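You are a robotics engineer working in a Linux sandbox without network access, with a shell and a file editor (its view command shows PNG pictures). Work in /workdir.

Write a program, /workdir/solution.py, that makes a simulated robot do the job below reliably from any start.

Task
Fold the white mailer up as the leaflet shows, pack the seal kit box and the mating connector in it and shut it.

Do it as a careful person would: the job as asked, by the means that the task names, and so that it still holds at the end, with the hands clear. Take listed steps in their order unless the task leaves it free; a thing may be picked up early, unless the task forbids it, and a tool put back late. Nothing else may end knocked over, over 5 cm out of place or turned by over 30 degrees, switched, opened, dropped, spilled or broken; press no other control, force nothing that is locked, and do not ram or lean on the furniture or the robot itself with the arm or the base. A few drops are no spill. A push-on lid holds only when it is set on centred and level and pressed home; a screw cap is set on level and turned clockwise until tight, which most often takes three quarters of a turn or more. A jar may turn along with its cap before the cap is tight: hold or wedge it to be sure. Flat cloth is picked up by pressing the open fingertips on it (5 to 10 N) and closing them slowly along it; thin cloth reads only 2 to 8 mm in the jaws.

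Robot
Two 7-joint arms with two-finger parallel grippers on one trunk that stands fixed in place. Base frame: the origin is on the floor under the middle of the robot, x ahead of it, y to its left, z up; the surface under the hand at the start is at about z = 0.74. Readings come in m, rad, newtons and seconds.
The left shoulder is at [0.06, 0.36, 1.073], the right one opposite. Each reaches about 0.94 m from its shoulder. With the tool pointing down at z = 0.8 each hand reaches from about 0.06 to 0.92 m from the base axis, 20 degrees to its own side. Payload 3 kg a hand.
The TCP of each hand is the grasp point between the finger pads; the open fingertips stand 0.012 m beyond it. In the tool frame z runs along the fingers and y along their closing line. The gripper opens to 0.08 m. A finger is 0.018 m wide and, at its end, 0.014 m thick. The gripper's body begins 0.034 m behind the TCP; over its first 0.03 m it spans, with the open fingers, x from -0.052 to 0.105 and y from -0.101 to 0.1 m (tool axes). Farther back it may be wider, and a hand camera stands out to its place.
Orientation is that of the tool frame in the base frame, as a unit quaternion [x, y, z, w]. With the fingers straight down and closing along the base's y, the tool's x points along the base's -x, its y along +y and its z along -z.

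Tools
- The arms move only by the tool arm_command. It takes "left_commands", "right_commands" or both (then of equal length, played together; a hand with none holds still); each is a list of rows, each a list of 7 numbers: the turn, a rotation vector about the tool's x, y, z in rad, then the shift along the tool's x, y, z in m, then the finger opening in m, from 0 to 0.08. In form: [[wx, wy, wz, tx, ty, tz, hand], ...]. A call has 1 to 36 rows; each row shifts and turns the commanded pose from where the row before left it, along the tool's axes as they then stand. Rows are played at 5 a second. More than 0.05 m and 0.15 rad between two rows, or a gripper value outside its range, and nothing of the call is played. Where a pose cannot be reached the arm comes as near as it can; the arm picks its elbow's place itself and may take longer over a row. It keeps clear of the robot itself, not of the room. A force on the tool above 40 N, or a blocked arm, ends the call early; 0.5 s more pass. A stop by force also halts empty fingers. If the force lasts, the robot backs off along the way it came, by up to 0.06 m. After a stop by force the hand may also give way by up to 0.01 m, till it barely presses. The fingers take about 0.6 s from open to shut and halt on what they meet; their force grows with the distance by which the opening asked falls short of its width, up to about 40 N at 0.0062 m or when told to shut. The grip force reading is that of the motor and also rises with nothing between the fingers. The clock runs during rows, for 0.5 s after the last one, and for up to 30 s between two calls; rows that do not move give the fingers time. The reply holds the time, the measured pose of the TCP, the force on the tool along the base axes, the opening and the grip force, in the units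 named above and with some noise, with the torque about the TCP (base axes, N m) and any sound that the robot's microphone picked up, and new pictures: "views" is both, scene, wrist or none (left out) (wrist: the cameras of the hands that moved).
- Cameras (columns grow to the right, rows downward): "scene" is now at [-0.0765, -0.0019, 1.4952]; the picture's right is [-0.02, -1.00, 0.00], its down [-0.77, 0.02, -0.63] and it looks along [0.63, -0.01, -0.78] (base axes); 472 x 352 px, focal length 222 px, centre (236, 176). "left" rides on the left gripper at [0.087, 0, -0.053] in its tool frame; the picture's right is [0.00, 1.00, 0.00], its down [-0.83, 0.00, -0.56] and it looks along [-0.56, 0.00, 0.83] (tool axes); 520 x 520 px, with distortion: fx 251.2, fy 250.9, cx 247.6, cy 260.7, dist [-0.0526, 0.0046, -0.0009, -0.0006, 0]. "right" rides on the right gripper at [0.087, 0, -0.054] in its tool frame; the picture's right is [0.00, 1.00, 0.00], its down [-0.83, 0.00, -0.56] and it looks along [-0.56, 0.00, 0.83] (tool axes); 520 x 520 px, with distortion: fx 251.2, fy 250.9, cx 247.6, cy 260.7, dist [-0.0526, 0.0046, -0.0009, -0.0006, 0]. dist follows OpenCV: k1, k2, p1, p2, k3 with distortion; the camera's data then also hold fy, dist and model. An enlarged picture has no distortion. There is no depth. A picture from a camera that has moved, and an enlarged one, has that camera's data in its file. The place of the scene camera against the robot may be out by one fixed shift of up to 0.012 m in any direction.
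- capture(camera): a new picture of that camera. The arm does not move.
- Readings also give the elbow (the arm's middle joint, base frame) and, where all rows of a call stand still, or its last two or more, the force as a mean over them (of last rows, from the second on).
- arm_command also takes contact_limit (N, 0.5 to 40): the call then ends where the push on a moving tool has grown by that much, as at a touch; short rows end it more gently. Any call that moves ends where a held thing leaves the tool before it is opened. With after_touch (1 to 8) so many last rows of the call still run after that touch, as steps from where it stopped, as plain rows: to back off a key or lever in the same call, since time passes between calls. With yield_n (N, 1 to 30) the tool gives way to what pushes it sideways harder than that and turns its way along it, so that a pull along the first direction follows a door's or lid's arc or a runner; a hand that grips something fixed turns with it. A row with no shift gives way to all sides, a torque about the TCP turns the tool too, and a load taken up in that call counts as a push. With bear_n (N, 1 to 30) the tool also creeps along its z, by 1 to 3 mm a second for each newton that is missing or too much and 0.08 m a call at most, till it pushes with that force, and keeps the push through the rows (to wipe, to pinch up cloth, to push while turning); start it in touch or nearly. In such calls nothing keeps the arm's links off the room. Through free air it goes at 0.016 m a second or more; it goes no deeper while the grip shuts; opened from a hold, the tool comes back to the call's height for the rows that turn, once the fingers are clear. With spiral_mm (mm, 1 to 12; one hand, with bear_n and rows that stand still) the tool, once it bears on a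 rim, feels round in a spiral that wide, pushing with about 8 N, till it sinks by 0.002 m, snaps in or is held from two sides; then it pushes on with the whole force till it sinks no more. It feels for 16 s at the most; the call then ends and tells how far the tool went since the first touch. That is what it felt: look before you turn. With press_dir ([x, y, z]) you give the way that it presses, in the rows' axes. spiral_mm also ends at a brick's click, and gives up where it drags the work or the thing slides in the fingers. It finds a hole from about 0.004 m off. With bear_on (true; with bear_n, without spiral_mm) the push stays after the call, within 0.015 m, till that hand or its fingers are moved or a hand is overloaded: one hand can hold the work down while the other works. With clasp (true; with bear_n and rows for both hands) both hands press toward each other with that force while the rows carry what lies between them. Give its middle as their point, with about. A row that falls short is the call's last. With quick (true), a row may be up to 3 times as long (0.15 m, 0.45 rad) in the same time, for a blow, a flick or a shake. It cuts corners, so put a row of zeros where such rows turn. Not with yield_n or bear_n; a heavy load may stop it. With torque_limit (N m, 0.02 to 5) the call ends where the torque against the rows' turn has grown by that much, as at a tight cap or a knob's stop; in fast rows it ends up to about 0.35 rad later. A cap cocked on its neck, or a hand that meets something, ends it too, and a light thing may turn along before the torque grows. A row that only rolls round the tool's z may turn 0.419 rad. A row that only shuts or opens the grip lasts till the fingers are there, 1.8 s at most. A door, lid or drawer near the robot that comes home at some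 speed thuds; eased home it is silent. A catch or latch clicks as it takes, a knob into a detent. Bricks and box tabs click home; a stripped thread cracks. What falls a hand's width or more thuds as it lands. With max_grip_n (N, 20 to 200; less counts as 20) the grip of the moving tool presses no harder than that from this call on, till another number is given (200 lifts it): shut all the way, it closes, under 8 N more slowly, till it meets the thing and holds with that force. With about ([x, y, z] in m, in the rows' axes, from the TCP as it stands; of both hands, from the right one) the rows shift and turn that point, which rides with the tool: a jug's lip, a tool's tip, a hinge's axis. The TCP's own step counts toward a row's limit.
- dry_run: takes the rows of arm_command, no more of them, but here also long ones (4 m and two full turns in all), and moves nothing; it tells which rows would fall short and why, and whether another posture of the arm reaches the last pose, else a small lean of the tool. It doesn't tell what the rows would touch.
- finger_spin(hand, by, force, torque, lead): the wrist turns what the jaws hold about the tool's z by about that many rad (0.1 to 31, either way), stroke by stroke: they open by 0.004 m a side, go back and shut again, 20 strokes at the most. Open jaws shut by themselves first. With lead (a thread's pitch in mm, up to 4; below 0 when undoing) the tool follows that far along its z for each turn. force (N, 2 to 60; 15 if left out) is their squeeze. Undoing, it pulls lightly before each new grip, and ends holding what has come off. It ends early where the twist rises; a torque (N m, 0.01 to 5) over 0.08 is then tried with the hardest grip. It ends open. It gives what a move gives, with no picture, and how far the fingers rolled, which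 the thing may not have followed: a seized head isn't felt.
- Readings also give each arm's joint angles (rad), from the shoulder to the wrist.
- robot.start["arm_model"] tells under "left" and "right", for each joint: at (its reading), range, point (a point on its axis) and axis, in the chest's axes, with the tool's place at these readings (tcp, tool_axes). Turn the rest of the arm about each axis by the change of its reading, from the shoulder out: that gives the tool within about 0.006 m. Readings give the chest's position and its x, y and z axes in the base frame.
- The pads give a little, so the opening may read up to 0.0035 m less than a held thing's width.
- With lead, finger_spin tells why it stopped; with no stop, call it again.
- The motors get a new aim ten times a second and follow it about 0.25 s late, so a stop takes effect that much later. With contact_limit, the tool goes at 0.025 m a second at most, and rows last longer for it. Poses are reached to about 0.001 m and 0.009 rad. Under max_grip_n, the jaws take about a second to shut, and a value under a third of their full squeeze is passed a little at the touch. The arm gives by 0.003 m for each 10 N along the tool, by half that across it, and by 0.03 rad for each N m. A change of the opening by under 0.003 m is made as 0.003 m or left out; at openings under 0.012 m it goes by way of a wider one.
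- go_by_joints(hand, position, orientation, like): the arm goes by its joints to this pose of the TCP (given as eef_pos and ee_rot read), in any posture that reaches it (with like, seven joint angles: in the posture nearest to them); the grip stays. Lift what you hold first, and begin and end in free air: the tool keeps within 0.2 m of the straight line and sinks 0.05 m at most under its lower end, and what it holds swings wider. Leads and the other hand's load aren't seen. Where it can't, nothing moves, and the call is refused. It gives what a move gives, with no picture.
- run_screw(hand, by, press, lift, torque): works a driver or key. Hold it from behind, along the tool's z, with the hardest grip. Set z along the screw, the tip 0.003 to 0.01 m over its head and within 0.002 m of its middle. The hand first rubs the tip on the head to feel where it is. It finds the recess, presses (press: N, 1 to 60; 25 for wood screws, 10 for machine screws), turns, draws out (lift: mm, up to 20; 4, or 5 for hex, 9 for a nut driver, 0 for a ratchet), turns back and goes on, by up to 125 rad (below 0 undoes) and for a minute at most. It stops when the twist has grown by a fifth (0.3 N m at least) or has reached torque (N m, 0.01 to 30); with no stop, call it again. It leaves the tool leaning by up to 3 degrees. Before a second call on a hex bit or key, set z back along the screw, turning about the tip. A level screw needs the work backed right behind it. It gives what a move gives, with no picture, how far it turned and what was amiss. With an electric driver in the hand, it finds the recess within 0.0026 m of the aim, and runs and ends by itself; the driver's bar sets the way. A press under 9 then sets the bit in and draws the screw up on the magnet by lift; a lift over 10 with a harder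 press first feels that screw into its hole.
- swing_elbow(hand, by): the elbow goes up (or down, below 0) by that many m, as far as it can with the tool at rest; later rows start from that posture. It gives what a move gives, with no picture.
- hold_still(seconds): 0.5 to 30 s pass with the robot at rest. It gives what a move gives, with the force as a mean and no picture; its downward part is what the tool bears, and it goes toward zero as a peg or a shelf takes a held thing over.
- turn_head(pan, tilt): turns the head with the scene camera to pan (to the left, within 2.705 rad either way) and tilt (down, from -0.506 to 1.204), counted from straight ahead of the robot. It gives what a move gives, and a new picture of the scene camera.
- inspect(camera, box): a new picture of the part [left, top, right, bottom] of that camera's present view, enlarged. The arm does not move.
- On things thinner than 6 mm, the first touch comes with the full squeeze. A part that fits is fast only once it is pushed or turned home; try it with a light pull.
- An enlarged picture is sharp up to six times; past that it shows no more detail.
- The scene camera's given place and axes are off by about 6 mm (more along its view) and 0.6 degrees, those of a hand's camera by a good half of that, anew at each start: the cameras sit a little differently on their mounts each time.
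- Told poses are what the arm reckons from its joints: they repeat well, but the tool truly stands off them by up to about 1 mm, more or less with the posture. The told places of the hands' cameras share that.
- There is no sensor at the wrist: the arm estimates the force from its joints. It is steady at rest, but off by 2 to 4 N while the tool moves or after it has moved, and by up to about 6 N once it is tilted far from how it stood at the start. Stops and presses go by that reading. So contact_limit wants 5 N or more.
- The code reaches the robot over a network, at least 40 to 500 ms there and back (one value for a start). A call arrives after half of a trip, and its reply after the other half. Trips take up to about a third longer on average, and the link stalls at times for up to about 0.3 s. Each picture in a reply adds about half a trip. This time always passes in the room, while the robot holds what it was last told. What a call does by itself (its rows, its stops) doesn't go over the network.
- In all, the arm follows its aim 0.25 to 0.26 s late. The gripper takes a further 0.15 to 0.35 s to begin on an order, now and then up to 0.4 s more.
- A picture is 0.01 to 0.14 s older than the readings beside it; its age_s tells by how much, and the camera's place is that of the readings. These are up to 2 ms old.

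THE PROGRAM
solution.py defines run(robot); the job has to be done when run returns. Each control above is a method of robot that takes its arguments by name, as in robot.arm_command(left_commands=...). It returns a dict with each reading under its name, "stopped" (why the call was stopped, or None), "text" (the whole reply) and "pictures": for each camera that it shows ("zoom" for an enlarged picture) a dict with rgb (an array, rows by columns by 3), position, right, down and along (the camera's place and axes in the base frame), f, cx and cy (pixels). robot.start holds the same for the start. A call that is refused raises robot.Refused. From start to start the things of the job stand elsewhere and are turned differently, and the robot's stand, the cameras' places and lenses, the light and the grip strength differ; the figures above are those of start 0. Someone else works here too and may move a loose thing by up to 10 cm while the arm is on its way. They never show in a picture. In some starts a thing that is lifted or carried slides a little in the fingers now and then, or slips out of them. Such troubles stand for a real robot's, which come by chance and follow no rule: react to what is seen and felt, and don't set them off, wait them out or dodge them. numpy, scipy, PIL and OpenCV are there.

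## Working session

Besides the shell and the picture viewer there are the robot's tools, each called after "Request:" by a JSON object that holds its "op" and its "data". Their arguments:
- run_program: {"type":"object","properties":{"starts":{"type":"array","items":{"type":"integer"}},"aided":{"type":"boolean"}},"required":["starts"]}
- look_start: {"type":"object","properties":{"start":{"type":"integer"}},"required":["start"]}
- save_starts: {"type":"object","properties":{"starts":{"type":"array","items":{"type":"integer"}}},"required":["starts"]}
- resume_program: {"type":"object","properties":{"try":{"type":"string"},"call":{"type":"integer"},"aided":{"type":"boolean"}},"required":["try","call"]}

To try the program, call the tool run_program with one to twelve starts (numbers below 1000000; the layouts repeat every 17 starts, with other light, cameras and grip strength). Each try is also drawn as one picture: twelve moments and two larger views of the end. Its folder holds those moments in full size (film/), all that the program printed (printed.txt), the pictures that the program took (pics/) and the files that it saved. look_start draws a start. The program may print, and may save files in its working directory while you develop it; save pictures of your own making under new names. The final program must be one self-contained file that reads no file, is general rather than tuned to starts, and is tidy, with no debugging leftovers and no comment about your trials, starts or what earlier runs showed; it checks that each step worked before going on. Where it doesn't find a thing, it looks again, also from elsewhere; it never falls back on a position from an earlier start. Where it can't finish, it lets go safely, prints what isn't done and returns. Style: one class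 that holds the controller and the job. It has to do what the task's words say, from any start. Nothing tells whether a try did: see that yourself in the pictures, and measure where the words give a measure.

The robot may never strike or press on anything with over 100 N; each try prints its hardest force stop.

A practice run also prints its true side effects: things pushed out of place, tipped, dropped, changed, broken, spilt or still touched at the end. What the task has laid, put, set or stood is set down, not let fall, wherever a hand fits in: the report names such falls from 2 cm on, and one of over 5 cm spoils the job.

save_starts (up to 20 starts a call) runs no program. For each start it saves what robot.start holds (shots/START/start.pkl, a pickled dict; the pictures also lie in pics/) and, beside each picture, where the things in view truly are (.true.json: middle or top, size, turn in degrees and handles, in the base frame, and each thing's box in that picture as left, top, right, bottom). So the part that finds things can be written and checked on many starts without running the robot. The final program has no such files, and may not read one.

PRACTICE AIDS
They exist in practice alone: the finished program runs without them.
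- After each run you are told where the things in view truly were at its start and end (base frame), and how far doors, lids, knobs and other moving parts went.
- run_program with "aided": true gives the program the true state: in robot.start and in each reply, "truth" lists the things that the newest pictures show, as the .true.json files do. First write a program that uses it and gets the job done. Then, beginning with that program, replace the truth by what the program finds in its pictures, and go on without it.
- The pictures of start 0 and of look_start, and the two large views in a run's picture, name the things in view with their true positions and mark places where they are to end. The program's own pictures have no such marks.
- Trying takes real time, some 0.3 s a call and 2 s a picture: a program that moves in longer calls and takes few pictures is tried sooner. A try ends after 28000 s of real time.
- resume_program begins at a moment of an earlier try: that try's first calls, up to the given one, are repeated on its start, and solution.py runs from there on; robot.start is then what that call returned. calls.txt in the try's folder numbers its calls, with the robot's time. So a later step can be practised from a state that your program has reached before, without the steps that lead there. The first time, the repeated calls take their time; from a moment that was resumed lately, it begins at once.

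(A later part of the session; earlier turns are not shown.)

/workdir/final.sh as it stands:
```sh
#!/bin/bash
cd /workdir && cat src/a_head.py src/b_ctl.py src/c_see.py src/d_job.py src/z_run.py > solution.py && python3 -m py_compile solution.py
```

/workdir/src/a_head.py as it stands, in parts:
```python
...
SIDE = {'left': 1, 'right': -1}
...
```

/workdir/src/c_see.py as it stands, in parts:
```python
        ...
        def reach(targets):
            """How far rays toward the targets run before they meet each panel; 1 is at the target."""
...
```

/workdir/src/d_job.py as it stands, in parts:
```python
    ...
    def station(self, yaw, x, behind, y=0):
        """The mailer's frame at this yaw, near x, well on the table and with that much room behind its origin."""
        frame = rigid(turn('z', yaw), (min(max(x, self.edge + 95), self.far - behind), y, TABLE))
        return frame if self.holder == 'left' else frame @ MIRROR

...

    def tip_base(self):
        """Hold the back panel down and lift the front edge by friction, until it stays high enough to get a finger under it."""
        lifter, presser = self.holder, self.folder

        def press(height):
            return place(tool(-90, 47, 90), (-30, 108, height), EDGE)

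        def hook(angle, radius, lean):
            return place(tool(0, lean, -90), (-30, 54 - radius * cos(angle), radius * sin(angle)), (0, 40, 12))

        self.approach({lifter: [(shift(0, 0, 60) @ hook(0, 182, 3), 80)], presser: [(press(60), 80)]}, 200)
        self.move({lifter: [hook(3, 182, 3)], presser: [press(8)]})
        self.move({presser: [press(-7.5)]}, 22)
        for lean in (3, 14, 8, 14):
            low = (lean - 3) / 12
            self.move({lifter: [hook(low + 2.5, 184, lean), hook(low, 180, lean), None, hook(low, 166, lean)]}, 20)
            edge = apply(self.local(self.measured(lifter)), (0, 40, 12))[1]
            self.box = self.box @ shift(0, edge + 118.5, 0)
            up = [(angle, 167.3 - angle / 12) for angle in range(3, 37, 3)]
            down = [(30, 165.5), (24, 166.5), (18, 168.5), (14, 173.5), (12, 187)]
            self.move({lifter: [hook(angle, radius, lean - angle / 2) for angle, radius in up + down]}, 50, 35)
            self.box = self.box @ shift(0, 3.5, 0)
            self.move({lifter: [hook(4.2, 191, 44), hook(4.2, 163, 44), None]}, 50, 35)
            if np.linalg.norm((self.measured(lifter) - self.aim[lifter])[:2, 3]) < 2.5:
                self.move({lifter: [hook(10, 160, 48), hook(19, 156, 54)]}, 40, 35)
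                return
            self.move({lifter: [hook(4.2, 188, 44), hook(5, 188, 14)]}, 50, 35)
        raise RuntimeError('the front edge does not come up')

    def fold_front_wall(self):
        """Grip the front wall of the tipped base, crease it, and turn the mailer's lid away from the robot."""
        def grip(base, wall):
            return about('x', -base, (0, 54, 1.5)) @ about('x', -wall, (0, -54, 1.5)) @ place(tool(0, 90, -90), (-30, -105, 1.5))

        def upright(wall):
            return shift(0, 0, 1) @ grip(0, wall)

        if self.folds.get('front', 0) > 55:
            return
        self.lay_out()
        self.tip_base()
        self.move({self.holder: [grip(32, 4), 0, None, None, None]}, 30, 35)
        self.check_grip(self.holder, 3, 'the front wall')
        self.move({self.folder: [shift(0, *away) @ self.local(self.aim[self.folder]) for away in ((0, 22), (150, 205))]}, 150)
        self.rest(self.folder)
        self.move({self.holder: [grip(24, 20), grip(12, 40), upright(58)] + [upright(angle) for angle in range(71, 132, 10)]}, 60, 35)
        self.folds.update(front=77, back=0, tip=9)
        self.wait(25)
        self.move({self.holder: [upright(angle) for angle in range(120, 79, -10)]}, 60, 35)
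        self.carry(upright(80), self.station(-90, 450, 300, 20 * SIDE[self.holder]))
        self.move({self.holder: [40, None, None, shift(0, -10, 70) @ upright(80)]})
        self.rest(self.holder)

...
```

Request:
{"op": "run_program", "data": {"starts": [20,21,24,28,29,27]}}

```text
start 20: the program ran to its end; ended at 823 s after 265 calls; force stops 1, the hardest at 40 N; side effects: none; picture: runs/062_start20/film.png
truly, at the start (base frame, m): white mailer middle [0.384, -0.004, 0.741], turned -117.0 degrees; seal kit box middle [0.323, 0.259, 0.749], turned 40.0 degrees; white mailer inside top [0.388, -0.006, 0.743], turned -117.0 degrees; mating connector middle [0.584, -0.399, 0.75], turned -115.0 degrees; white mailer left inner wall middle [0.471, 0.168, 0.741], turned to 0.0 degrees (shut 90.0, open 0.0); white mailer left wall top middle [0.455, 0.136, 0.741], turned to 0.0 degrees (shut 90.0, open 0.0); white mailer left outer wall middle [0.439, 0.104, 0.741], turned to -0.0 degrees (shut 90.0, open 0.0); white mailer left back ear middle [0.509, 0.055, 0.741], turned to 0.0 degrees (shut 90.0, open 0.0); white mailer right lid wing middle [0.492, -0.171, 0.741], turned to 0.0 degrees (shut 90.0, open 0.0); white mailer left front ear middle [0.357, 0.132, 0.741], turned to -0.0 degrees (shut 90.0, open 0.0); white mailer left lid wing middle [0.583, 0.009, 0.741], turned to 0.0 degrees (shut 90.0, open 0.0); white mailer right back ear middle [0.411, -0.139, 0.741], turned to 0.0 degrees (shut 90.0, open 0.0); white mailer tuck flap middle [0.61, -0.118, 0.741], turned to -0.0 degrees (shut 90.0, open 0.0); white mailer back wall middle [0.462, -0.043, 0.741], turned to -0.0 degrees (shut 90.0, open 0.0); white mailer lid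 middle [0.537, -0.081, 0.741], turned to -0.0 degrees (shut 90.0, open 0.0); white mailer front wall middle [0.307, 0.035, 0.741], turned to 0.0 degrees (shut 90.0, open 0.0)
truly, at the end (base frame, m): white mailer middle [0.508, 0.007, 0.741], turned -176.0 degrees; seal kit box middle [0.525, 0.005, 0.752], turned -87.0 degrees; white mailer inside top [0.509, 0.003, 0.743], turned -176.0 degrees; white mailer front wall middle [0.505, 0.061, 0.774], turned to 89.2 degrees (shut 90.0, open 0.0); white mailer tuck flap middle [0.505, 0.058, 0.773], turned to 88.3 degrees (shut 90.0, open 0.0); white mailer back wall middle [0.512, -0.046, 0.774], turned to 91.2 degrees (shut 90.0, open 0.0); white mailer right front ear middle [0.421, 0.032, 0.773], turned to 89.5 degrees (shut 90.0, open 0.0); white mailer right back ear middle [0.425, -0.028, 0.772], turned to 89.5 degrees (shut 90.0, open 0.0); white mailer left front ear middle [0.591, 0.043, 0.773], turned to 89.5 degrees (shut 90.0, open 0.0); white mailer lid middle [0.508, 0.007, 0.804], turned to 91.4 degrees (shut 90.0, open 0.0); white mailer right wall top middle [0.423, 0.001, 0.807], turned to 88.9 degrees (shut 90.0, open 0.0); white mailer left wall top middle [0.593, 0.013, 0.807], turned to 88.8 degrees (shut 90.0, open 0.0); white mailer right lid wing middle [0.435, 0.001, 0.78], turned to 97.3 degrees (shut 90.0, open 0.0); white mailer left lid wing middle [0.582, 0.011, 0.78], turned to 97.6 degrees (shut 90.0, open 0.0); white mailer right inner wall middle [0.427, 0.002, 0.775], turned to 90.4 degrees (shut 90.0, open 0.0); white mailer right outer wall middle [0.42, 0.001, 0.774], turned to 89.6 degrees (shut 90.0, open 0.0)
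truly, parts that move: white mailer left inner wall turns from 90 (shut) to 0 (open) degrees: 0 at the start, 0 to 105.7 on the way, 90.6 at the end; white mailer left wall top turns from 90 (shut) to 0 (open) degrees: 0 at the start, -0.3 to 99.2 on the way, 88.8 at the end; white mailer left outer wall turns from 90 (shut) to 0 (open) degrees: -0 at the start, -0 to 90.4 on the way, 89.6 at the end; white mailer left back ear turns from 90 (shut) to 0 (open) degrees: 0 at the start, -5.4 to 152.3 on the way, 89.5 at the end; white mailer right lid wing turns from 90 (shut) to 0 (open) degrees: 0 at the start, 0 to 162.5 on the way, 97.3 at the end; white mailer left front ear turns from 90 (shut) to 0 (open) degrees: -0 at the start, -0 to 150.2 on the way, 89.5 at the end; white mailer left lid wing turns from 90 (shut) to 0 (open) degrees: 0 at the start, 0 to 162.9 on the way, 97.6 at the end; white mailer right back ear turns from 90 (shut) to 0 (open) degrees: 0 at the start, -1.3 to 145.1 on the way, 89.5 at the end
Done: the mailer is folded, packed and shut.

start 21: the program ran to its end; ended at 280 s after 111 calls; force stops 0; side effects: none; picture: runs/062_start21/film.png
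truly, at the start (base frame, m): white mailer middle [0.644, -0.057, 0.741], turned -144.0 degrees; seal kit box middle [0.654, 0.279, 0.749], turned 156.0 degrees; white mailer inside top [0.646, -0.06, 0.743], turned -144.0 degrees; mating connector middle [0.588, -0.332, 0.75], turned 102.0 degrees; white mailer right lid wing middle [0.662, -0.255, 0.741], turned to 0.0 degrees (shut 90.0, open 0.0); white mailer right back ear middle [0.605, -0.189, 0.741], turned to 0.0 degrees (shut 90.0, open 0.0); white mailer right inner wall middle [0.488, -0.169, 0.741], turned to 0.0 degrees (shut 90.0, open 0.0); white mailer right wall top middle [0.517, -0.149, 0.741], turned to 0.0 degrees (shut 90.0, open 0.0); white mailer right outer wall middle [0.546, -0.128, 0.741], turned to -0.0 degrees (shut 90.0, open 0.0); white mailer lid middle [0.744, -0.196, 0.741], turned to -0.0 degrees (shut 90.0, open 0.0); white mailer front wall middle [0.593, 0.013, 0.741], turned to 0.0 degrees (shut 90.0, open 0.0); white mailer back wall middle [0.695, -0.127, 0.741], turned to -0.0 degrees (shut 90.0, open 0.0); white mailer left front ear middle [0.682, 0.076, 0.741], turned to -0.0 degrees (shut 90.0, open 0.0); white mailer tuck flap middle [0.792, -0.261, 0.741], turned to -0.0 degrees (shut 90.0, open 0.0); white mailer right front ear middle [0.506, -0.051, 0.741], turned to -0.0 degrees (shut 90.0, open 0.0); white mailer left lid wing middle [0.826, -0.136, 0.741], turned to 0.0 degrees (shut 90.0, open 0.0)
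truly, at the end (base frame, m): white mailer middle [0.587, 0.023, 0.751], turned -90.0 degrees; seal kit box middle [0.585, 0.422, 0.749], turned 180.0 degrees; white mailer inside top [0.591, 0.023, 0.752], turned -90.0 degrees; mating connector middle [0.585, -0.418, 0.75], turned 90.0 degrees; white mailer left inner wall middle [0.588, 0.215, 0.751], turned to 0.2 degrees (shut 90.0, open 0.0); white mailer left front ear middle [0.532, 0.132, 0.791], turned to 0.0 degrees (shut 90.0, open 0.0); white mailer left wall top middle [0.588, 0.179, 0.751], turned to -0.2 degrees (shut 90.0, open 0.0); white mailer right inner wall middle [0.586, -0.17, 0.751], turned to -0.0 degrees (shut 90.0, open 0.0); white mailer left outer wall middle [0.588, 0.144, 0.751], turned to 0.0 degrees (shut 90.0, open 0.0); white mailer right front ear middle [0.531, -0.086, 0.791], turned to 0.0 degrees (shut 90.0, open 0.0); white mailer right wall top middle [0.586, -0.134, 0.751], turned to -0.0 degrees (shut 90.0, open 0.0); white mailer right outer wall middle [0.586, -0.098, 0.751], turned to 0.0 degrees (shut 90.0, open 0.0); white mailer left back ear middle [0.672, 0.131, 0.742], turned to 0.1 degrees (shut 90.0, open 0.0); white mailer front wall middle [0.532, 0.023, 0.792], turned to 76.9 degrees (shut 90.0, open 0.0); white mailer right back ear middle [0.671, -0.087, 0.742], turned to 0.0 degrees (shut 90.0, open 0.0); white mailer left lid wing middle [0.758, 0.123, 0.742], turned to 0.2 degrees (shut 90.0, open 0.0)
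truly, parts that move: white mailer right lid wing turns from 90 (shut) to 0 (open) degrees: 0 at the start, 0 to 0 on the way, 0 at the end; white mailer right back ear turns from 90 (shut) to 0 (open) degrees: 0 at the start, 0 to 0 on the way, 0 at the end; white mailer right inner wall turns from 90 (shut) to 0 (open) degrees: 0 at the start, 0 to 0 on the way, -0 at the end; white mailer right wall top turns from 90 (shut) to 0 (open) degrees: 0 at the start, 0 to 0 on the way, -0 at the end; white mailer right outer wall turns from 90 (shut) to 0 (open) degrees: -0 at the start, -0 to 0.8 on the way, 0 at the end; white mailer lid turns from 90 (shut) to 0 (open) degrees: -0 at the start, -0.4 to 4.6 on the way, -0.1 at the end; white mailer front wall turns from 90 (shut) to 0 (open) degrees: 0 at the start, 0 to 130 on the way, 76.9 at the end; white mailer back wall turns from 90 (shut) to 0 (open) degrees: -0 at the start, -0 to 31.1 on the way, 9.7 at the end
Trouble in raising the back wall: a move ended early (out of reach)
Trouble in raising the back wall: a move ended early (out of reach)
Trouble in raising the back wall: a move ended early (out of reach)
Trouble in raising the back wall: a move ended early (out of reach)
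Trouble in raising the back wall: a move ended early (out of reach)
Not done: raising the back wall, folding the right side, folding the left side, packing the seal kit box, packing the mating connector, folding the flap and the left wing, folding the right wing, lowering the lid, shutting the lid

start 24: the program ran to its end; ended at 887 s after 267 calls; force stops 0; side effects: none; picture: runs/062_start24/film.png
truly, at the start (base frame, m): white mailer middle [0.514, -0.011, 0.741], turned 47.0 degrees; seal kit box middle [0.442, 0.327, 0.749], turned -87.0 degrees; white mailer inside top [0.511, -0.008, 0.743], turned 47.0 degrees; mating connector middle [0.481, -0.26, 0.75], turned 85.0 degrees; white mailer left front ear middle [0.502, -0.148, 0.741], turned to -0.0 degrees (shut 90.0, open 0.0); white mailer left inner wall middle [0.383, -0.151, 0.741], turned to 0.0 degrees (shut 90.0, open 0.0); white mailer left wall top middle [0.407, -0.125, 0.741], turned to 0.0 degrees (shut 90.0, open 0.0); white mailer left outer wall middle [0.432, -0.099, 0.741], turned to -0.0 degrees (shut 90.0, open 0.0); white mailer front wall middle [0.577, -0.069, 0.741], turned to 0.0 degrees (shut 90.0, open 0.0); white mailer left back ear middle [0.378, -0.032, 0.741], turned to 0.0 degrees (shut 90.0, open 0.0); white mailer right lid wing middle [0.458, 0.18, 0.741], turned to 0.0 degrees (shut 90.0, open 0.0); white mailer right back ear middle [0.526, 0.127, 0.741], turned to 0.0 degrees (shut 90.0, open 0.0); white mailer right inner wall middle [0.646, 0.13, 0.741], turned to 0.0 degrees (shut 90.0, open 0.0); white mailer right wall top middle [0.621, 0.104, 0.741], turned to 0.0 degrees (shut 90.0, open 0.0); white mailer back wall middle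 [0.451, 0.049, 0.741], turned to -0.0 degrees (shut 90.0, open 0.0); white mailer right outer wall middle [0.597, 0.078, 0.741], turned to -0.0 degrees (shut 90.0, open 0.0)
truly, at the end (base frame, m): white mailer middle [0.507, 0.008, 0.741], turned -176.0 degrees; seal kit box middle [0.53, 0.003, 0.752], turned -85.0 degrees; white mailer inside top [0.508, 0.004, 0.743], turned -176.0 degrees; white mailer front wall middle [0.503, 0.062, 0.774], turned to 89.2 degrees (shut 90.0, open 0.0); white mailer tuck flap middle [0.503, 0.059, 0.773], turned to 88.2 degrees (shut 90.0, open 0.0); white mailer back wall middle [0.511, -0.045, 0.774], turned to 91.2 degrees (shut 90.0, open 0.0); white mailer right front ear middle [0.42, 0.032, 0.773], turned to 89.5 degrees (shut 90.0, open 0.0); white mailer left front ear middle [0.59, 0.045, 0.773], turned to 89.5 degrees (shut 90.0, open 0.0); white mailer right back ear middle [0.425, -0.028, 0.772], turned to 89.5 degrees (shut 90.0, open 0.0); white mailer lid middle [0.507, 0.008, 0.804], turned to 91.4 degrees (shut 90.0, open 0.0); white mailer right wall top middle [0.422, 0.002, 0.807], turned to 89.4 degrees (shut 90.0, open 0.0); white mailer left wall top middle [0.592, 0.014, 0.807], turned to 88.5 degrees (shut 90.0, open 0.0); white mailer right lid wing middle [0.434, 0.001, 0.78], turned to 97.4 degrees (shut 90.0, open 0.0); white mailer left lid wing middle [0.582, 0.012, 0.78], turned to 96.2 degrees (shut 90.0, open 0.0); white mailer right inner wall middle [0.426, 0.002, 0.775], turned to 89.9 degrees (shut 90.0, open 0.0); white mailer left inner wall middle [0.588, 0.014, 0.775], turned to 90.8 degrees (shut 90.0, open 0.0)
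truly, parts that move: white mailer left front ear turns from 90 (shut) to 0 (open) degrees: -0 at the start, -0 to 149.7 on the way, 89.5 at the end; white mailer left inner wall turns from 90 (shut) to 0 (open) degrees: 0 at the start, 0 to 102.2 on the way, 90.8 at the end; white mailer left wall top turns from 90 (shut) to 0 (open) degrees: 0 at the start, 0 to 99.3 on the way, 88.5 at the end; white mailer left outer wall turns from 90 (shut) to 0 (open) degrees: -0 at the start, -0 to 90.4 on the way, 89.6 at the end; white mailer front wall turns from 90 (shut) to 0 (open) degrees: 0 at the start, 0 to 130.5 on the way, 89.2 at the end; white mailer left back ear turns from 90 (shut) to 0 (open) degrees: 0 at the start, -1.3 to 151.3 on the way, 89.5 at the end; white mailer right lid wing turns from 90 (shut) to 0 (open) degrees: 0 at the start, 0 to 163.4 on the way, 97.4 at the end; white mailer right back ear turns from 90 (shut) to 0 (open) degrees: 0 at the start, -5 to 147.1 on the way, 89.5 at the end
Trouble in making room: a move ended early (stopped in row 8 (right hand): the held thing left the tool; the commanded pose is now the measured one)
Done: the mailer is folded, packed and shut.

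start 28: the program ran to its end; ended at 819 s after 247 calls; force stops 0; side effects: none; picture: runs/062_start28/film.png
truly, at the start (base frame, m): white mailer middle [0.502, 0.003, 0.741], turned 41.0 degrees; seal kit box middle [0.518, 0.5, 0.749], turned -76.0 degrees; white mailer inside top [0.499, 0.006, 0.743], turned 41.0 degrees; mating connector middle [0.619, -0.208, 0.75], turned 66.0 degrees; white mailer front wall middle [0.559, -0.062, 0.741], turned to 0.0 degrees (shut 90.0, open 0.0); white mailer left front ear middle [0.476, -0.132, 0.741], turned to -0.0 degrees (shut 90.0, open 0.0); white mailer right lid wing middle [0.465, 0.199, 0.741], turned to 0.0 degrees (shut 90.0, open 0.0); white mailer right front ear middle [0.64, 0.011, 0.741], turned to -0.0 degrees (shut 90.0, open 0.0); white mailer right back ear middle [0.528, 0.139, 0.741], turned to 0.0 degrees (shut 90.0, open 0.0); white mailer right inner wall middle [0.647, 0.13, 0.741], turned to 0.0 degrees (shut 90.0, open 0.0); white mailer right wall top middle [0.62, 0.106, 0.741], turned to 0.0 degrees (shut 90.0, open 0.0); white mailer left outer wall middle [0.411, -0.076, 0.741], turned to -0.0 degrees (shut 90.0, open 0.0); white mailer left wall top middle [0.384, -0.1, 0.741], turned to -0.0 degrees (shut 90.0, open 0.0); white mailer right outer wall middle [0.593, 0.083, 0.741], turned to -0.0 degrees (shut 90.0, open 0.0); white mailer left inner wall middle [0.357, -0.123, 0.741], turned to 0.0 degrees (shut 90.0, open 0.0); white mailer lid middle [0.389, 0.132, 0.741], turned to -0.0 degrees (shut 90.0, open 0.0)
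truly, at the end (base frame, m): white mailer middle [0.508, 0.006, 0.741], turned -176.0 degrees; seal kit box middle [0.528, 0.003, 0.752], turned -85.0 degrees; white mailer inside top [0.509, 0.002, 0.743], turned -176.0 degrees; white mailer front wall middle [0.504, 0.06, 0.774], turned to 89.2 degrees (shut 90.0, open 0.0); white mailer tuck flap middle [0.505, 0.057, 0.773], turned to 88.3 degrees (shut 90.0, open 0.0); white mailer back wall middle [0.512, -0.047, 0.774], turned to 91.2 degrees (shut 90.0, open 0.0); white mailer right front ear middle [0.421, 0.03, 0.773], turned to 89.5 degrees (shut 90.0, open 0.0); white mailer right back ear middle [0.426, -0.029, 0.772], turned to 89.5 degrees (shut 90.0, open 0.0); white mailer left front ear middle [0.591, 0.043, 0.773], turned to 89.5 degrees (shut 90.0, open 0.0); white mailer lid middle [0.508, 0.006, 0.804], turned to 91.4 degrees (shut 90.0, open 0.0); white mailer right wall top middle [0.423, 0.0, 0.807], turned to 89.6 degrees (shut 90.0, open 0.0); white mailer left wall top middle [0.593, 0.012, 0.807], turned to 88.4 degrees (shut 90.0, open 0.0); white mailer right lid wing middle [0.434, -0.001, 0.78], turned to 96.1 degrees (shut 90.0, open 0.0); white mailer left lid wing middle [0.582, 0.01, 0.78], turned to 97.1 degrees (shut 90.0, open 0.0); white mailer right inner wall middle [0.427, 0.0, 0.775], turned to 89.7 degrees (shut 90.0, open 0.0); white mailer left inner wall middle [0.59, 0.012, 0.775], turned to 91.0 degrees (shut 90.0, open 0.0)
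truly, parts that move: white mailer front wall turns from 90 (shut) to 0 (open) degrees: 0 at the start, 0 to 130.6 on the way, 89.2 at the end; white mailer left front ear turns from 90 (shut) to 0 (open) degrees: -0 at the start, -0 to 150.9 on the way, 89.5 at the end; white mailer right lid wing turns from 90 (shut) to 0 (open) degrees: 0 at the start, 0 to 160.8 on the way, 96.1 at the end; white mailer right front ear turns from 90 (shut) to 0 (open) degrees: -0 at the start, -0 to 150.8 on the way, 89.5 at the end; white mailer right back ear turns from 90 (shut) to 0 (open) degrees: 0 at the start, -5 to 147.7 on the way, 89.5 at the end; white mailer right inner wall turns from 90 (shut) to 0 (open) degrees: 0 at the start, 0 to 121.8 on the way, 89.7 at the end; white mailer right wall top turns from 90 (shut) to 0 (open) degrees: 0 at the start, -0.3 to 91 on the way, 89.6 at the end; white mailer left outer wall turns from 90 (shut) to 0 (open) degrees: -0 at the start, -0 to 90.4 on the way, 89.6 at the end
Done: the mailer is folded, packed and shut.

start 29: the program ran to its end; ended at 889 s after 244 calls; force stops 0; side effects: none; picture: runs/062_start29/film.png
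truly, at the start (base frame, m): white mailer middle [0.43, -0.058, 0.741], turned -157.0 degrees; seal kit box middle [0.468, 0.414, 0.749], turned -141.0 degrees; white mailer inside top [0.432, -0.062, 0.743], turned -157.0 degrees; mating connector middle [0.389, -0.343, 0.75], turned 89.0 degrees; white mailer tuck flap middle [0.53, -0.29, 0.741], turned to -0.0 degrees (shut 90.0, open 0.0); white mailer lid middle [0.498, -0.216, 0.741], turned to -0.0 degrees (shut 90.0, open 0.0); white mailer right lid wing middle [0.406, -0.256, 0.741], turned to 0.0 degrees (shut 90.0, open 0.0); white mailer left front ear middle [0.497, 0.063, 0.741], turned to -0.0 degrees (shut 90.0, open 0.0); white mailer left lid wing middle [0.591, -0.176, 0.741], turned to 0.0 degrees (shut 90.0, open 0.0); white mailer back wall middle [0.465, -0.138, 0.741], turned to -0.0 degrees (shut 90.0, open 0.0); white mailer left inner wall middle [0.607, 0.018, 0.741], turned to 0.0 degrees (shut 90.0, open 0.0); white mailer right back ear middle [0.364, -0.18, 0.741], turned to 0.0 degrees (shut 90.0, open 0.0); white mailer left wall top middle [0.575, 0.004, 0.741], turned to 0.0 degrees (shut 90.0, open 0.0); white mailer left outer wall middle [0.542, -0.011, 0.741], turned to -0.0 degrees (shut 90.0, open 0.0); white mailer left back ear middle [0.564, -0.094, 0.741], turned to 0.0 degrees (shut 90.0, open 0.0); white mailer front wall middle [0.396, 0.021, 0.741], turned to 0.0 degrees (shut 90.0, open 0.0)
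truly, at the end (base frame, m): white mailer middle [0.507, 0.006, 0.741], turned -175.0 degrees; seal kit box middle [0.528, 0.006, 0.752], turned 96.0 degrees; white mailer inside top [0.508, 0.002, 0.743], turned -175.0 degrees; white mailer front wall middle [0.503, 0.06, 0.774], turned to 89.3 degrees (shut 90.0, open 0.0); white mailer tuck flap middle [0.503, 0.057, 0.773], turned to 88.2 degrees (shut 90.0, open 0.0); white mailer back wall middle [0.512, -0.048, 0.774], turned to 91.1 degrees (shut 90.0, open 0.0); white mailer right back ear middle [0.425, -0.031, 0.772], turned to 89.5 degrees (shut 90.0, open 0.0); white mailer right front ear middle [0.42, 0.029, 0.773], turned to 89.5 degrees (shut 90.0, open 0.0); white mailer left front ear middle [0.59, 0.043, 0.773], turned to 89.5 degrees (shut 90.0, open 0.0); white mailer lid middle [0.508, 0.005, 0.804], turned to 91.4 degrees (shut 90.0, open 0.0); white mailer right wall top middle [0.423, -0.001, 0.807], turned to 89.2 degrees (shut 90.0, open 0.0); white mailer left wall top middle [0.592, 0.012, 0.807], turned to 89.1 degrees (shut 90.0, open 0.0); white mailer right lid wing middle [0.433, -0.002, 0.78], turned to 96.3 degrees (shut 90.0, open 0.0); white mailer right inner wall middle [0.426, -0.001, 0.775], turned to 90.1 degrees (shut 90.0, open 0.0); white mailer left lid wing middle [0.582, 0.01, 0.78], turned to 95.2 degrees (shut 90.0, open 0.0); white mailer right outer wall middle [0.419, -0.002, 0.774], turned to 89.6 degrees (shut 90.0, open 0.0)
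truly, parts that move: white mailer tuck flap turns from 90 (shut) to 0 (open) degrees: -0 at the start, -0 to 112.8 on the way, 88.2 at the end; white mailer lid turns from 90 (shut) to 0 (open) degrees: -0 at the start, -4.1 to 91.4 on the way, 91.4 at the end; white mailer right lid wing turns from 90 (shut) to 0 (open) degrees: 0 at the start, 0 to 161.2 on the way, 96.3 at the end; white mailer left front ear turns from 90 (shut) to 0 (open) degrees: -0 at the start, -0 to 150.7 on the way, 89.5 at the end; white mailer left lid wing turns from 90 (shut) to 0 (open) degrees: 0 at the start, 0 to 159 on the way, 95.2 at the end; white mailer back wall turns from 90 (shut) to 0 (open) degrees: -0 at the start, -0 to 138.4 on the way, 91.1 at the end; white mailer left inner wall turns from 90 (shut) to 0 (open) degrees: 0 at the start, 0 to 106.7 on the way, 90.3 at the end; white mailer right back ear turns from 90 (shut) to 0 (open) degrees: 0 at the start, -1.3 to 145.1 on the way, 89.5 at the end
Done: the mailer is folded, packed and shut.

start 27: the program ran to its end; ended at 852 s after 252 calls; force stops 0; side effects: none; picture: runs/062_start27/film.png
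truly, at the start (base frame, m): white mailer middle [0.523, -0.175, 0.741], turned -121.0 degrees; seal kit box middle [0.505, 0.056, 0.749], turned 97.0 degrees; white mailer inside top [0.526, -0.177, 0.743], turned -121.0 degrees; mating connector middle [0.571, -0.587, 0.75], turned 96.0 degrees; white mailer right inner wall middle [0.423, -0.34, 0.741], turned to 0.0 degrees (shut 90.0, open 0.0); white mailer right wall top middle [0.442, -0.309, 0.741], turned to 0.0 degrees (shut 90.0, open 0.0); white mailer right back ear middle [0.539, -0.312, 0.741], turned to 0.0 degrees (shut 90.0, open 0.0); white mailer right outer wall middle [0.46, -0.279, 0.741], turned to -0.0 degrees (shut 90.0, open 0.0); white mailer right lid wing middle [0.617, -0.35, 0.741], turned to 0.0 degrees (shut 90.0, open 0.0); white mailer left inner wall middle [0.622, -0.011, 0.741], turned to 0.0 degrees (shut 90.0, open 0.0); white mailer left wall top middle [0.604, -0.041, 0.741], turned to 0.0 degrees (shut 90.0, open 0.0); white mailer left outer wall middle [0.585, -0.072, 0.741], turned to -0.0 degrees (shut 90.0, open 0.0); white mailer right front ear middle [0.394, -0.224, 0.741], turned to -0.0 degrees (shut 90.0, open 0.0); white mailer left back ear middle [0.652, -0.126, 0.741], turned to 0.0 degrees (shut 90.0, open 0.0); white mailer left front ear middle [0.506, -0.038, 0.741], turned to -0.0 degrees (shut 90.0, open 0.0); white mailer back wall middle [0.597, -0.22, 0.741], turned to -0.0 degrees (shut 90.0, open 0.0)
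truly, at the end (base frame, m): white mailer middle [0.508, 0.006, 0.741], turned -175.0 degrees; seal kit box middle [0.526, 0.001, 0.752], turned 95.0 degrees; white mailer inside top [0.509, 0.002, 0.743], turned -175.0 degrees; white mailer front wall middle [0.504, 0.06, 0.774], turned to 89.3 degrees (shut 90.0, open 0.0); white mailer tuck flap middle [0.504, 0.057, 0.773], turned to 88.2 degrees (shut 90.0, open 0.0); white mailer back wall middle [0.513, -0.048, 0.774], turned to 91.1 degrees (shut 90.0, open 0.0); white mailer right back ear middle [0.426, -0.031, 0.772], turned to 89.5 degrees (shut 90.0, open 0.0); white mailer right front ear middle [0.421, 0.029, 0.773], turned to 89.5 degrees (shut 90.0, open 0.0); white mailer left front ear middle [0.591, 0.043, 0.773], turned to 89.5 degrees (shut 90.0, open 0.0); white mailer lid middle [0.508, 0.005, 0.804], turned to 91.4 degrees (shut 90.0, open 0.0); white mailer right wall top middle [0.423, -0.001, 0.807], turned to 88.0 degrees (shut 90.0, open 0.0); white mailer left wall top middle [0.593, 0.012, 0.807], turned to 88.9 degrees (shut 90.0, open 0.0); white mailer right lid wing middle [0.435, -0.002, 0.78], turned to 96.8 degrees (shut 90.0, open 0.0); white mailer left lid wing middle [0.582, 0.01, 0.78], turned to 97.6 degrees (shut 90.0, open 0.0); white mailer right inner wall middle [0.427, -0.001, 0.775], turned to 91.3 degrees (shut 90.0, open 0.0); white mailer right outer wall middle [0.42, -0.002, 0.774], turned to 89.6 degrees (shut 90.0, open 0.0)
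truly, parts that move: white mailer right inner wall turns from 90 (shut) to 0 (open) degrees: 0 at the start, 0 to 121.8 on the way, 91.3 at the end; white mailer right wall top turns from 90 (shut) to 0 (open) degrees: 0 at the start, 0 to 89.5 on the way, 88 at the end; white mailer right back ear turns from 90 (shut) to 0 (open) degrees: 0 at the start, -1.3 to 146.7 on the way, 89.5 at the end; white mailer right outer wall turns from 90 (shut) to 0 (open) degrees: -0 at the start, -0.1 to 90.4 on the way, 89.6 at the end; white mailer right lid wing turns from 90 (shut) to 0 (open) degrees: 0 at the start, -1.4 to 162 on the way, 96.8 at the end; white mailer left inner wall turns from 90 (shut) to 0 (open) degrees: 0 at the start, 0 to 107 on the way, 90.4 at the end; white mailer left wall top turns from 90 (shut) to 0 (open) degrees: 0 at the start, -0.3 to 99.2 on the way, 88.9 at the end; white mailer left outer wall turns from 90 (shut) to 0 (open) degrees: -0 at the start, -0 to 90.4 on the way, 89.6 at the end
Done: the mailer is folded, packed and shut.
```

```bash
cd /workdir && tail -n +62 runs/062_start21/calls.txt | cut -c1-200 | head -32; cat dry.py
```

```text
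62 123.9 s arm_command
63 128.6 s arm_command
64 154.3 s hold_still
65 157.1 s arm_command
66 161.4 s arm_command
67 163.9 s arm_command
68 167.9 s arm_command
69 170.5 s go_by_joints
70 170.8 s inspect
71 176.6 s arm_command
72 176.9 s inspect
73 179.3 s arm_command
74 182.5 s arm_command
75 185.7 s arm_command
76 188.8 s arm_command
77 192.2 s arm_command
78 193.3 s go_by_joints
79 193.5 s inspect
80 198.9 s arm_command
81 199.1 s inspect
82 201.6 s arm_command
83 205.2 s arm_command
84 208.3 s arm_command
85 211.4 s arm_command
86 215.0 s arm_command
87 216.0 s go_by_joints
88 216.2 s inspect
89 221.8 s arm_command
90 222.0 s inspect
91 224.5 s arm_command
92 227.5 s arm_command
93 230.7 s arm_command
"""Kinematic dry run with stubbed vision."""
import sys; sys.path.insert(0,'dev')
import model as M, pickle
exec(''.join(open(f'src/{n}.py').read() for n in ('a_head','b_ctl','c_see','d_job')))
np.set_printoptions(precision=1, suppress=True, linewidth=200)
class Fake:
    def __init__(s):
        s.start=dict(M.START); s.st=dict(s.start); s.log=[]; s.t=0; s.n=0
        s.P={h:rigid(Rotation.from_quat(s.st[h+'_ee_rot']).as_matrix(),1000*np.array(s.st[h+'_eef_pos'])) for h in SIDE}
        s.g={h:80 for h in SIDE}
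    def arm_command(s,**k):
        f=sys._getframe(2); f=f.f_back if f.f_code.co_name=='approach' else f; s.n+=1
        for i in range(len(k.get('left_commands') or k['right_commands'])):
            for h in SIDE:
                if h+'_commands' in k:
                    r=np.array(k[h+'_commands'][i]); assert np.linalg.norm(r[:3])<=.15 and np.linalg.norm(r[3:6])<=.05,(f.f_lineno,r); assert 0<=r[6]<=.08,r
                    s.P[h]=s.P[h]@rigid(spin(np.degrees(r[:3])),1000*r[3:6]); s.g[h]=r[6]*1000
            s.t+=.2; s.log.append((f.f_code.co_name,f.f_lineno,dict(s.P),dict(s.g),[h for h in SIDE if h+'_commands' in k],s.job.box,dict(s.job.folds)))
        s.st=dict(s.st,text='click click' if 'bear_n' in k else '',stopped=None)
        for h in SIDE:
            s.st[h+'_eef_pos']=s.P[h][:3,3]/1000; s.st[h+'_ee_rot']=Rotation.from_matrix(s.P[h][:3,:3]).as_quat(); s.st[h+'_opening']=max(s.g[h],s.width)/1000
            s.st[h+'_joint angles']=np.array(REST_JOINTS)
        return s.st
    def go_by_joints(s,hand,position,orientation,like):
        s.P[hand]=rigid(Rotation.from_quat(orientation).as_matrix(),1000*np.array(position)); return s.st
    def hold_still(s,seconds): s.t+=seconds; return s.st
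class Dry(MailerJob):
    def look(s,*c,**k): return 0
    def approach(s,p,v): s.move(p,v)
    def check_grip(s,*a): pass
    def capture(s,c): return None
    def find(s,name): s.robot.width=ITEMS[name]['size'][1]; return s.where[name]
    def spot(s,v,name,h=0): s.robot.width=ITEMS[name]['size'][1]; return (s.box[:3,3],0) if h else s.where[name]
def dry(edge,far,x,y,yaw):
    r=Fake(); j=r.job=Dry(r); r.width=0; j.edge,j.far=edge,far; j.box=rigid(turn('z',yaw),(x,y,TABLE))
    j.where={'seal kit box':(np.array((edge+100,380,TABLE)),20),'mating connector':(np.array((edge+150,-360,TABLE)),0)}
    j.rest(*SIDE)
    for what,step,_ in j.plan()[2:]:
        r.width=0; j.folds.setdefault('lid',0); step()
    j.withdraw()
    return r
if __name__=='__main__':
  for case in ((230,700,390,-50,-113),(480,970,650,-100,45)):
    r=dry(*case); print(case,'time',round(r.t),'calls',r.n)
    S={}; q={h:np.array(REST_JOINTS) for h in SIDE}
    for i,(fn,ln,P,g,hands,box,folds) in enumerate(r.log):
        if i%2: continue
        d=S.setdefault(fn,dict(low=0,leaf=1e9,hh=1e9,ik=0,q6=9,q4=0))
        pts={h:M.hand_points(P[h],g[h]) for h in SIDE}
        for h in hands:
            p=pts[h]; low=p[p[:,2]<TABLE+28]
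            if len(low): d['low']=max(d['low'],np.abs(low[:,1]).max())
            u=p[p[:,2]<TABLE+275]
            if len(u): d['leaf']=min(d['leaf'],(case[1]+(u[:,2]-TABLE)*.3-u[:,0]).min())
            if fn=='rest': q[h]=np.array(REST_JOINTS); continue
            q[h],e,_=M.ik(h,P[h],q[h]); d['ik']=max(d['ik'],e); d['q6']=min(d['q6'],q[h][5]); d['q4']=max(d['q4'],q[h][3])
        n,lo,hi=M.boxes(g['left']); d['hh']=min(d['hh'],M.sdist(apply(np.linalg.inv(P['left']),pts['right']),lo,hi).min())
    for k,d in S.items(): print(f'  {k:22s}',{a:round(float(b),2 if a in('ik','q6','q4') else 0) for a,b in d.items()})
```

View /workdir/runs/062_start21/film.png

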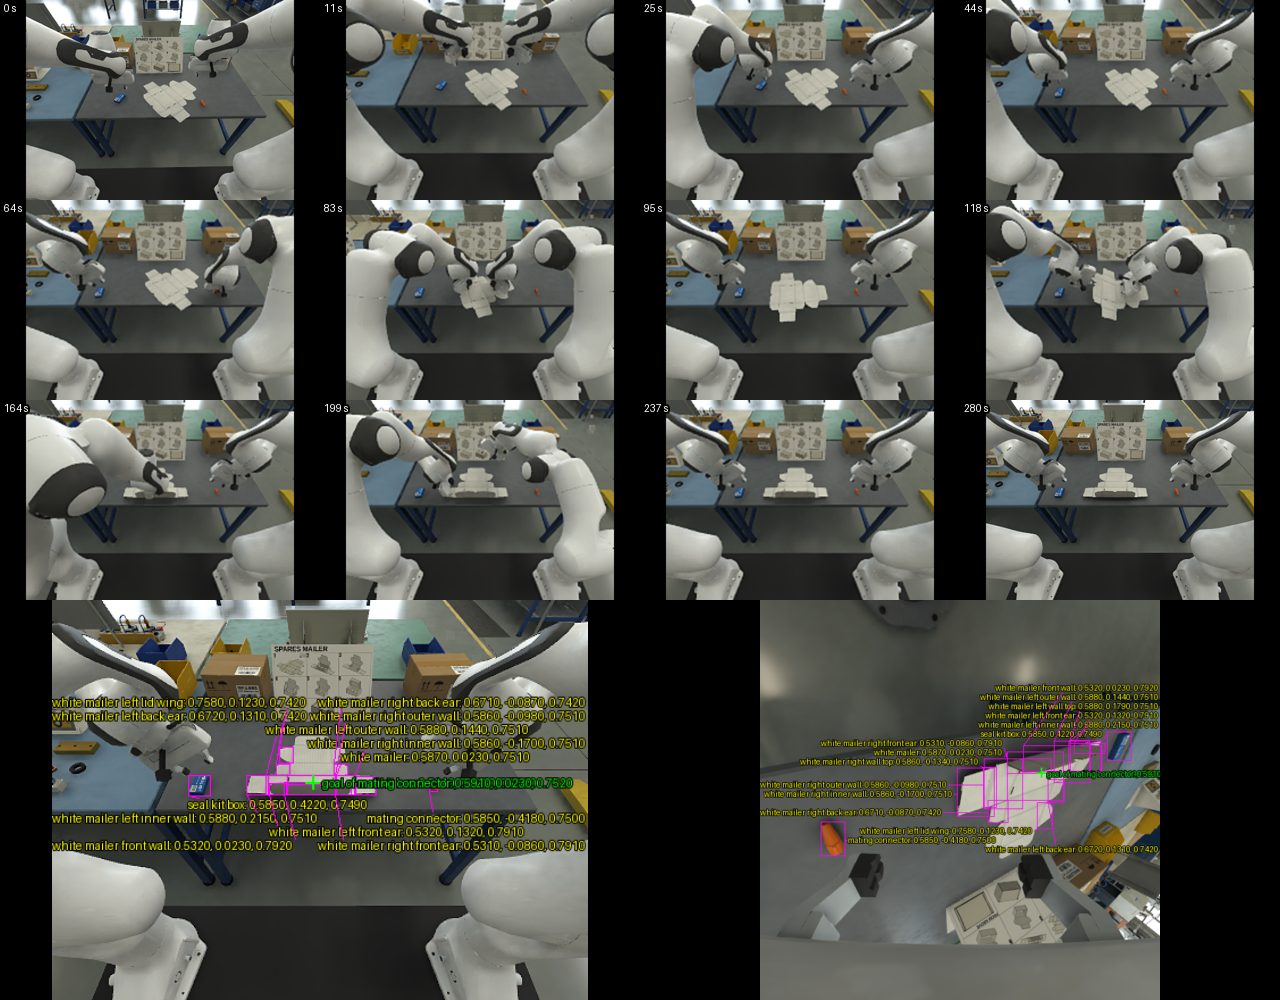

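```bash
cd /workdir && cat dev/model.py | head -70; grep -h '^table' runs/0[56]*/printed.txt | awk '{print $2,$3}' | sort -n | uniq | tr '\n' ';'; sed -i 's/for case in ((230,700,390,-50,-113),(480,970,650,-100,45)):/for case in eval(sys.argv[1]):/; s/def capture(s,c): return None/def capture(s,c): return None\n    def fit(s,*a): pass/' dry.py; python3 dry.py '[(492,970,650,-60,-144)]'
```

```text
"""Offline geometry: blank kinematics, hand boxes, clearances, simple IK."""
import sys, pickle, numpy as np, cv2
sys.path.insert(0, '/workdir/dev')
from core import *
def _panels():
    P = {'base': (None, None, None, [(-88.2, -54), (88.2, -54), (88.2, 54), (-88.2, 54)]),
         'fw': ('base', (0, -54), (0, -1), [(-85, -54), (85, -54), (85, -118.5), (-85, -118.5)]),
         'bw': ('base', (0, 54), (0, 1), [(-85, 54), (85, 54), (85, 119), (-85, 119)]),
         'lid': ('bw', (0, 119), (0, 1), [(-77.3, 119), (77.3, 119), (77.3, 223.7), (-77.3, 223.7)]),
         'tf': ('lid', (0, 223.7), (0, 1), [(-72, 223.7), (72, 223.7), (72, 259), (66, 275), (50, 281.3), (-50, 281.3), (-66, 275), (-72, 259)])}
    ear = [(85, 116.5), (109.5, 114.5), (134.3, 100.3), (134.3, 60), (130, 56.5), (85, 56.5)]
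    wing = [(77, 121.5), (86, 123), (95, 127), (110, 139), (120, 151), (131.5, 166.5), (131.5, 197), (77, 216.5)]
    for k, s in (('l', -1), ('r', 1)):
        m = lambda pts, t=1: [(s * x, t * y) for x, y in pts]
        P[k + 'fe'] = ('fw', (85 * s, 0), (s, 0), m(ear, -1))
        P[k + 'be'] = ('bw', (85 * s, 0), (s, 0), m(ear))
        P[k + 'lw'] = ('lid', (77 * s, 0), (s, 0), m(wing))
        P[k + 'ow'] = ('base', (88.2 * s, 0), (s, 0), m([(88.2, -55.3), (153.3, -55.3), (153.3, 55.3), (88.2, 55.3)]))
        P[k + 'wt'] = (k + 'ow', (153.3 * s, 0), (s, 0), m([(153.3, -53), (160, -53), (160, 53), (153.3, 53)]))
        P[k + 'iw'] = (k + 'wt', (160 * s, 0), (s, 0), m([(160, -51.5), (222.3, -48.2), (222.3, 48.2), (160, 51.5)]))
    return P
PANELS = _panels()
def frames(ang):
    F = {}
    for k, (par, p, u, poly) in PANELS.items():
        if par is None: F[k] = shift(0, 0, 1.5); continue
        R = Rotation.from_rotvec(np.radians(ang.get(k, 0)) * np.array([u[1], -u[0], 0.])).as_matrix()
        p = np.array([*p, 0.]); F[k] = F[par] @ rigid(R, p - R @ p)
    return F
def _samples(poly, step=3):
    poly = np.array(poly, float); pts = []
    for a, b in zip(poly, np.roll(poly, -1, 0)):
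        pts += list(np.linspace(a, b, int(np.linalg.norm(b - a) / 2) + 2))
    for x in np.arange(poly[:, 0].min(), poly[:, 0].max(), step * 2):
        for y in np.arange(poly[:, 1].min(), poly[:, 1].max(), step * 2):
            if cv2.pointPolygonTest(poly.astype(np.float32), (float(x), float(y)), False) > 0: pts.append((x, y))
    return np.c_[np.array(pts), np.zeros(len(pts))]
SAMPLES = {k: _samples(v[3]) for k, v in PANELS.items()}
def cloud(ang):
    F = frames(ang)
    return {k: apply(F[k], SAMPLES[k]) for k in PANELS}
def boxes(gap):
    g = gap / 2; B = {}
    for n, s in (('+', 1), ('-', -1)):
        for nm, a, b, z0, z1 in (('tip', 0, 14.3, -5.5, 12), ('mid', 3, 21, -16, -5.5), ('root', 3, 26, -34, -16)):
            ys = sorted((s * (g + a), s * (g + b))); B[nm + n] = ((-9, ys[0], z0), (9, ys[1], z1))
    B.update(body=((-20, -100, -107), (20, 100, -34)), blk=((-52, -15, -80), (-20, 15, -43)), cam=((72, -15, -82), (108, 15, -48)),
             brk=((20, -6, -95), (72, 6, -58)), wrist=((-42, -42, -260), (42, 42, -107)))
    return list(B), np.array([v[0] for v in B.values()], float), np.array([v[1] for v in B.values()], float)
def sdist(P, lo, hi):
    d = np.maximum(lo[:, None] - P[None], P[None] - hi[:, None])
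    return np.linalg.norm(np.maximum(d, 0), axis=2) + np.minimum(d.max(2), 0)
def corners(lo, hi):
    return np.array([[[(l, h)[i][0], (l, h)[j][1], (l, h)[k][2]] for i in (0, 1) for j in (0, 1) for k in (0, 1)] for l, h in zip(lo, hi)])
def hand_points(T, gap):
    n, lo, hi = boxes(gap); pts = []
    for l, h in zip(lo, hi):
        g = [np.linspace(l[i], h[i], int((h[i] - l[i]) / 12) + 2) for i in range(3)]
        Q = np.stack(np.meshgrid(*g), -1).reshape(-1, 3); pts.append(Q[((Q == l) | (Q == h)).any(1)])
    return apply(T, np.vstack(pts))
def clear(T, gap, C, limit=12):
    """[(distance, hand part, thing)] for everything nearer than limit."""
    n, lo, hi = boxes(gap); inv = np.linalg.inv(T); out = []
    for k, P in C.items():
        d = sdist(apply(inv, P), lo, hi).min(1) - (0 if k == 'other' else 1.5)
        out += [(round(float(x), 1), nm, k) for x, nm in zip(d, n) if x < limit]
    z = apply(T, corners(lo, hi).reshape(-1, 3))[:, 2].reshape(-1, 8).min(1)
    out += [(round(float(x), 1), nm, 'table') for x, nm in zip(z, n) if x < limit]
    return sorted(out)
def show(tag, T, gap, ang, other=None, limit=10):
230 738;232 696;233 697;234 738;235 695;281 701;284 796;286 770;287 743;333 781;334 810;336 780;383 887;385 865;435 875;436 924;484 972;484 976;(492, 970, 650, -60, -144) time 570 calls 151
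  rest                   {'low': 0.0, 'leaf': 251.0, 'hh': 117.0, 'ik': 0.0, 'q6': 9.0, 'q4': 0.0}
  lay_out                {'low': 220.0, 'leaf': 173.0, 'hh': 67.0, 'ik': 0.0, 'q6': 0.47, 'q4': 2.54}
  lift                   {'low': 0.0, 'leaf': 285.0, 'hh': 83.0, 'ik': 0.0, 'q6': 0.53, 'q4': 2.1}
  tip_base               {'low': 294.0, 'leaf': 259.0, 'hh': -6.0, 'ik': 0.0, 'q6': 0.44, 'q4': 2.55}
  fold_front_wall        {'low': 14.0, 'leaf': 271.0, 'hh': 110.0, 'ik': 0.0, 'q6': 0.3, 'q4': 2.32}
  carry                  {'low': 0.0, 'leaf': 234.0, 'hh': 248.0, 'ik': 0.0, 'q6': 0.21, 'q4': 2.29}
  fold_back_wall         {'low': 313.0, 'leaf': 105.0, 'hh': 171.0, 'ik': 1.49, 'q6': 0.43, 'q4': 2.55}
  take_front_wall        {'low': 0.0, 'leaf': 363.0, 'hh': 299.0, 'ik': 0.0, 'q6': 0.14, 'q4': 2.6}
  fold_ears              {'low': 249.0, 'leaf': 192.0, 'hh': 13.0, 'ik': 0.0, 'q6': -0.29, 'q4': 2.52}
  straighten_back_wall   {'low': 0.0, 'leaf': 196.0, 'hh': 126.0, 'ik': 0.0, 'q6': 0.51, 'q4': 2.25}
  fold_side              {'low': 0.0, 'leaf': 242.0, 'hh': 130.0, 'ik': 0.0, 'q6': 0.54, 'q4': 2.29}
  fold_side_wall         {'low': 358.0, 'leaf': 299.0, 'hh': 17.0, 'ik': 0.0, 'q6': 0.28, 'q4': 2.34}
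  leave_front_wall       {'low': 0.0, 'leaf': 366.0, 'hh': 323.0, 'ik': 0.0, 'q6': 0.28, 'q4': 2.55}
  pick                   {'low': 437.0, 'leaf': 294.0, 'hh': 530.0, 'ik': 0.0, 'q6': 0.33, 'q4': 2.51}
  hand_views             {'low': 0.0, 'leaf': 318.0, 'hh': 326.0, 'ik': 0.0, 'q6': 0.49, 'q4': 2.56}
  pack                   {'low': 0.0, 'leaf': 325.0, 'hh': 200.0, 'ik': 0.0, 'q6': 0.35, 'q4': 2.36}
  lower                  {'low': 50.0, 'leaf': 360.0, 'hh': 212.0, 'ik': 0.0, 'q6': 0.54, 'q4': 1.97}
  let_go                 {'low': 78.0, 'leaf': 358.0, 'hh': 232.0, 'ik': 0.0, 'q6': 0.54, 'q4': 1.94}
  fold_tuck              {'low': 0.0, 'leaf': 277.0, 'hh': 60.0, 'ik': 0.0, 'q6': 0.62, 'q4': 2.54}
  fold_wing              {'low': 0.0, 'leaf': 210.0, 'hh': 9.0, 'ik': 0.0, 'q6': 0.85, 'q4': 2.53}
  fold_other_wing        {'low': 0.0, 'leaf': 208.0, 'hh': 300.0, 'ik': 0.0, 'q6': 0.19, 'q4': 2.61}
  lower_lid              {'low': 0.0, 'leaf': 335.0, 'hh': 136.0, 'ik': 0.0, 'q6': 0.71, 'q4': 2.57}
  shut                   {'low': 149.0, 'leaf': 312.0, 'hh': 29.0, 'ik': 0.0, 'q6': 0.58, 'q4': 2.52}
  withdraw               {'low': 0.0, 'leaf': 510.0, 'hh': 533.0, 'ik': 0.0, 'q6': 0.87, 'q4': 2.58}
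```

```bash
cd /workdir && python3 - <<'E'
def sub(f,a,b,n=1):
    s=open(f).read(); assert s.count(a)==n,(f,a,s.count(a)); open(f,'w').write(s.replace(a,b))
sub('src/d_job.py',"self.station(-90, 450, 300, 20 * SIDE[self.holder])","self.back_wall_station()",2)
sub('src/d_job.py','''    def tip_base(self):
''','''    def back_wall_station(self):
        """The lid points away from the robot; on a distant table it is turned toward the folding hand, to stay in reach."""
        side = SIDE[self.holder]
        return self.station(-90 - side * np.interp(self.edge, (380, 490), (0, 20)), 450, 300, 20 * side)

    def tip_base(self):
''')
E
python3 dry.py '[(492,970,650,-60,-144),(530,1000,680,-60,45),(436,900,600,0,-144),(385,865,600,0,45)]' | awk '/time|fold_back|carry/ || !/.ik.: 0.0,/'
```

```text
(492, 970, 650, -60, -144) time 571 calls 151
  carry                  {'low': 0.0, 'leaf': 230.0, 'hh': 272.0, 'ik': 0.0, 'q6': 0.21, 'q4': 2.27}
  fold_back_wall         {'low': 301.0, 'leaf': 154.0, 'hh': 171.0, 'ik': 0.0, 'q6': 0.29, 'q4': 2.55}
(530, 1000, 680, -60, 45) time 565 calls 150
  carry                  {'low': 0.0, 'leaf': 222.0, 'hh': 268.0, 'ik': 0.0, 'q6': 0.19, 'q4': 2.16}
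  fold_back_wall         {'low': 301.0, 'leaf': 141.0, 'hh': 171.0, 'ik': 0.0, 'q6': 0.28, 'q4': 2.5}
(436, 900, 600, 0, -144) time 568 calls 151
  carry                  {'low': 0.0, 'leaf': 220.0, 'hh': 251.0, 'ik': 0.0, 'q6': 0.16, 'q4': 2.44}
  fold_back_wall         {'low': 311.0, 'leaf': 112.0, 'hh': 171.0, 'ik': 0.0, 'q6': 0.43, 'q4': 2.57}
(385, 865, 600, 0, 45) time 568 calls 151
  carry                  {'low': 0.0, 'leaf': 206.0, 'hh': 246.0, 'ik': 0.0, 'q6': 0.08, 'q4': 2.59}
  fold_back_wall         {'low': 314.0, 'leaf': 109.0, 'hh': 171.0, 'ik': 0.0, 'q6': 0.35, 'q4': 2.6}
```

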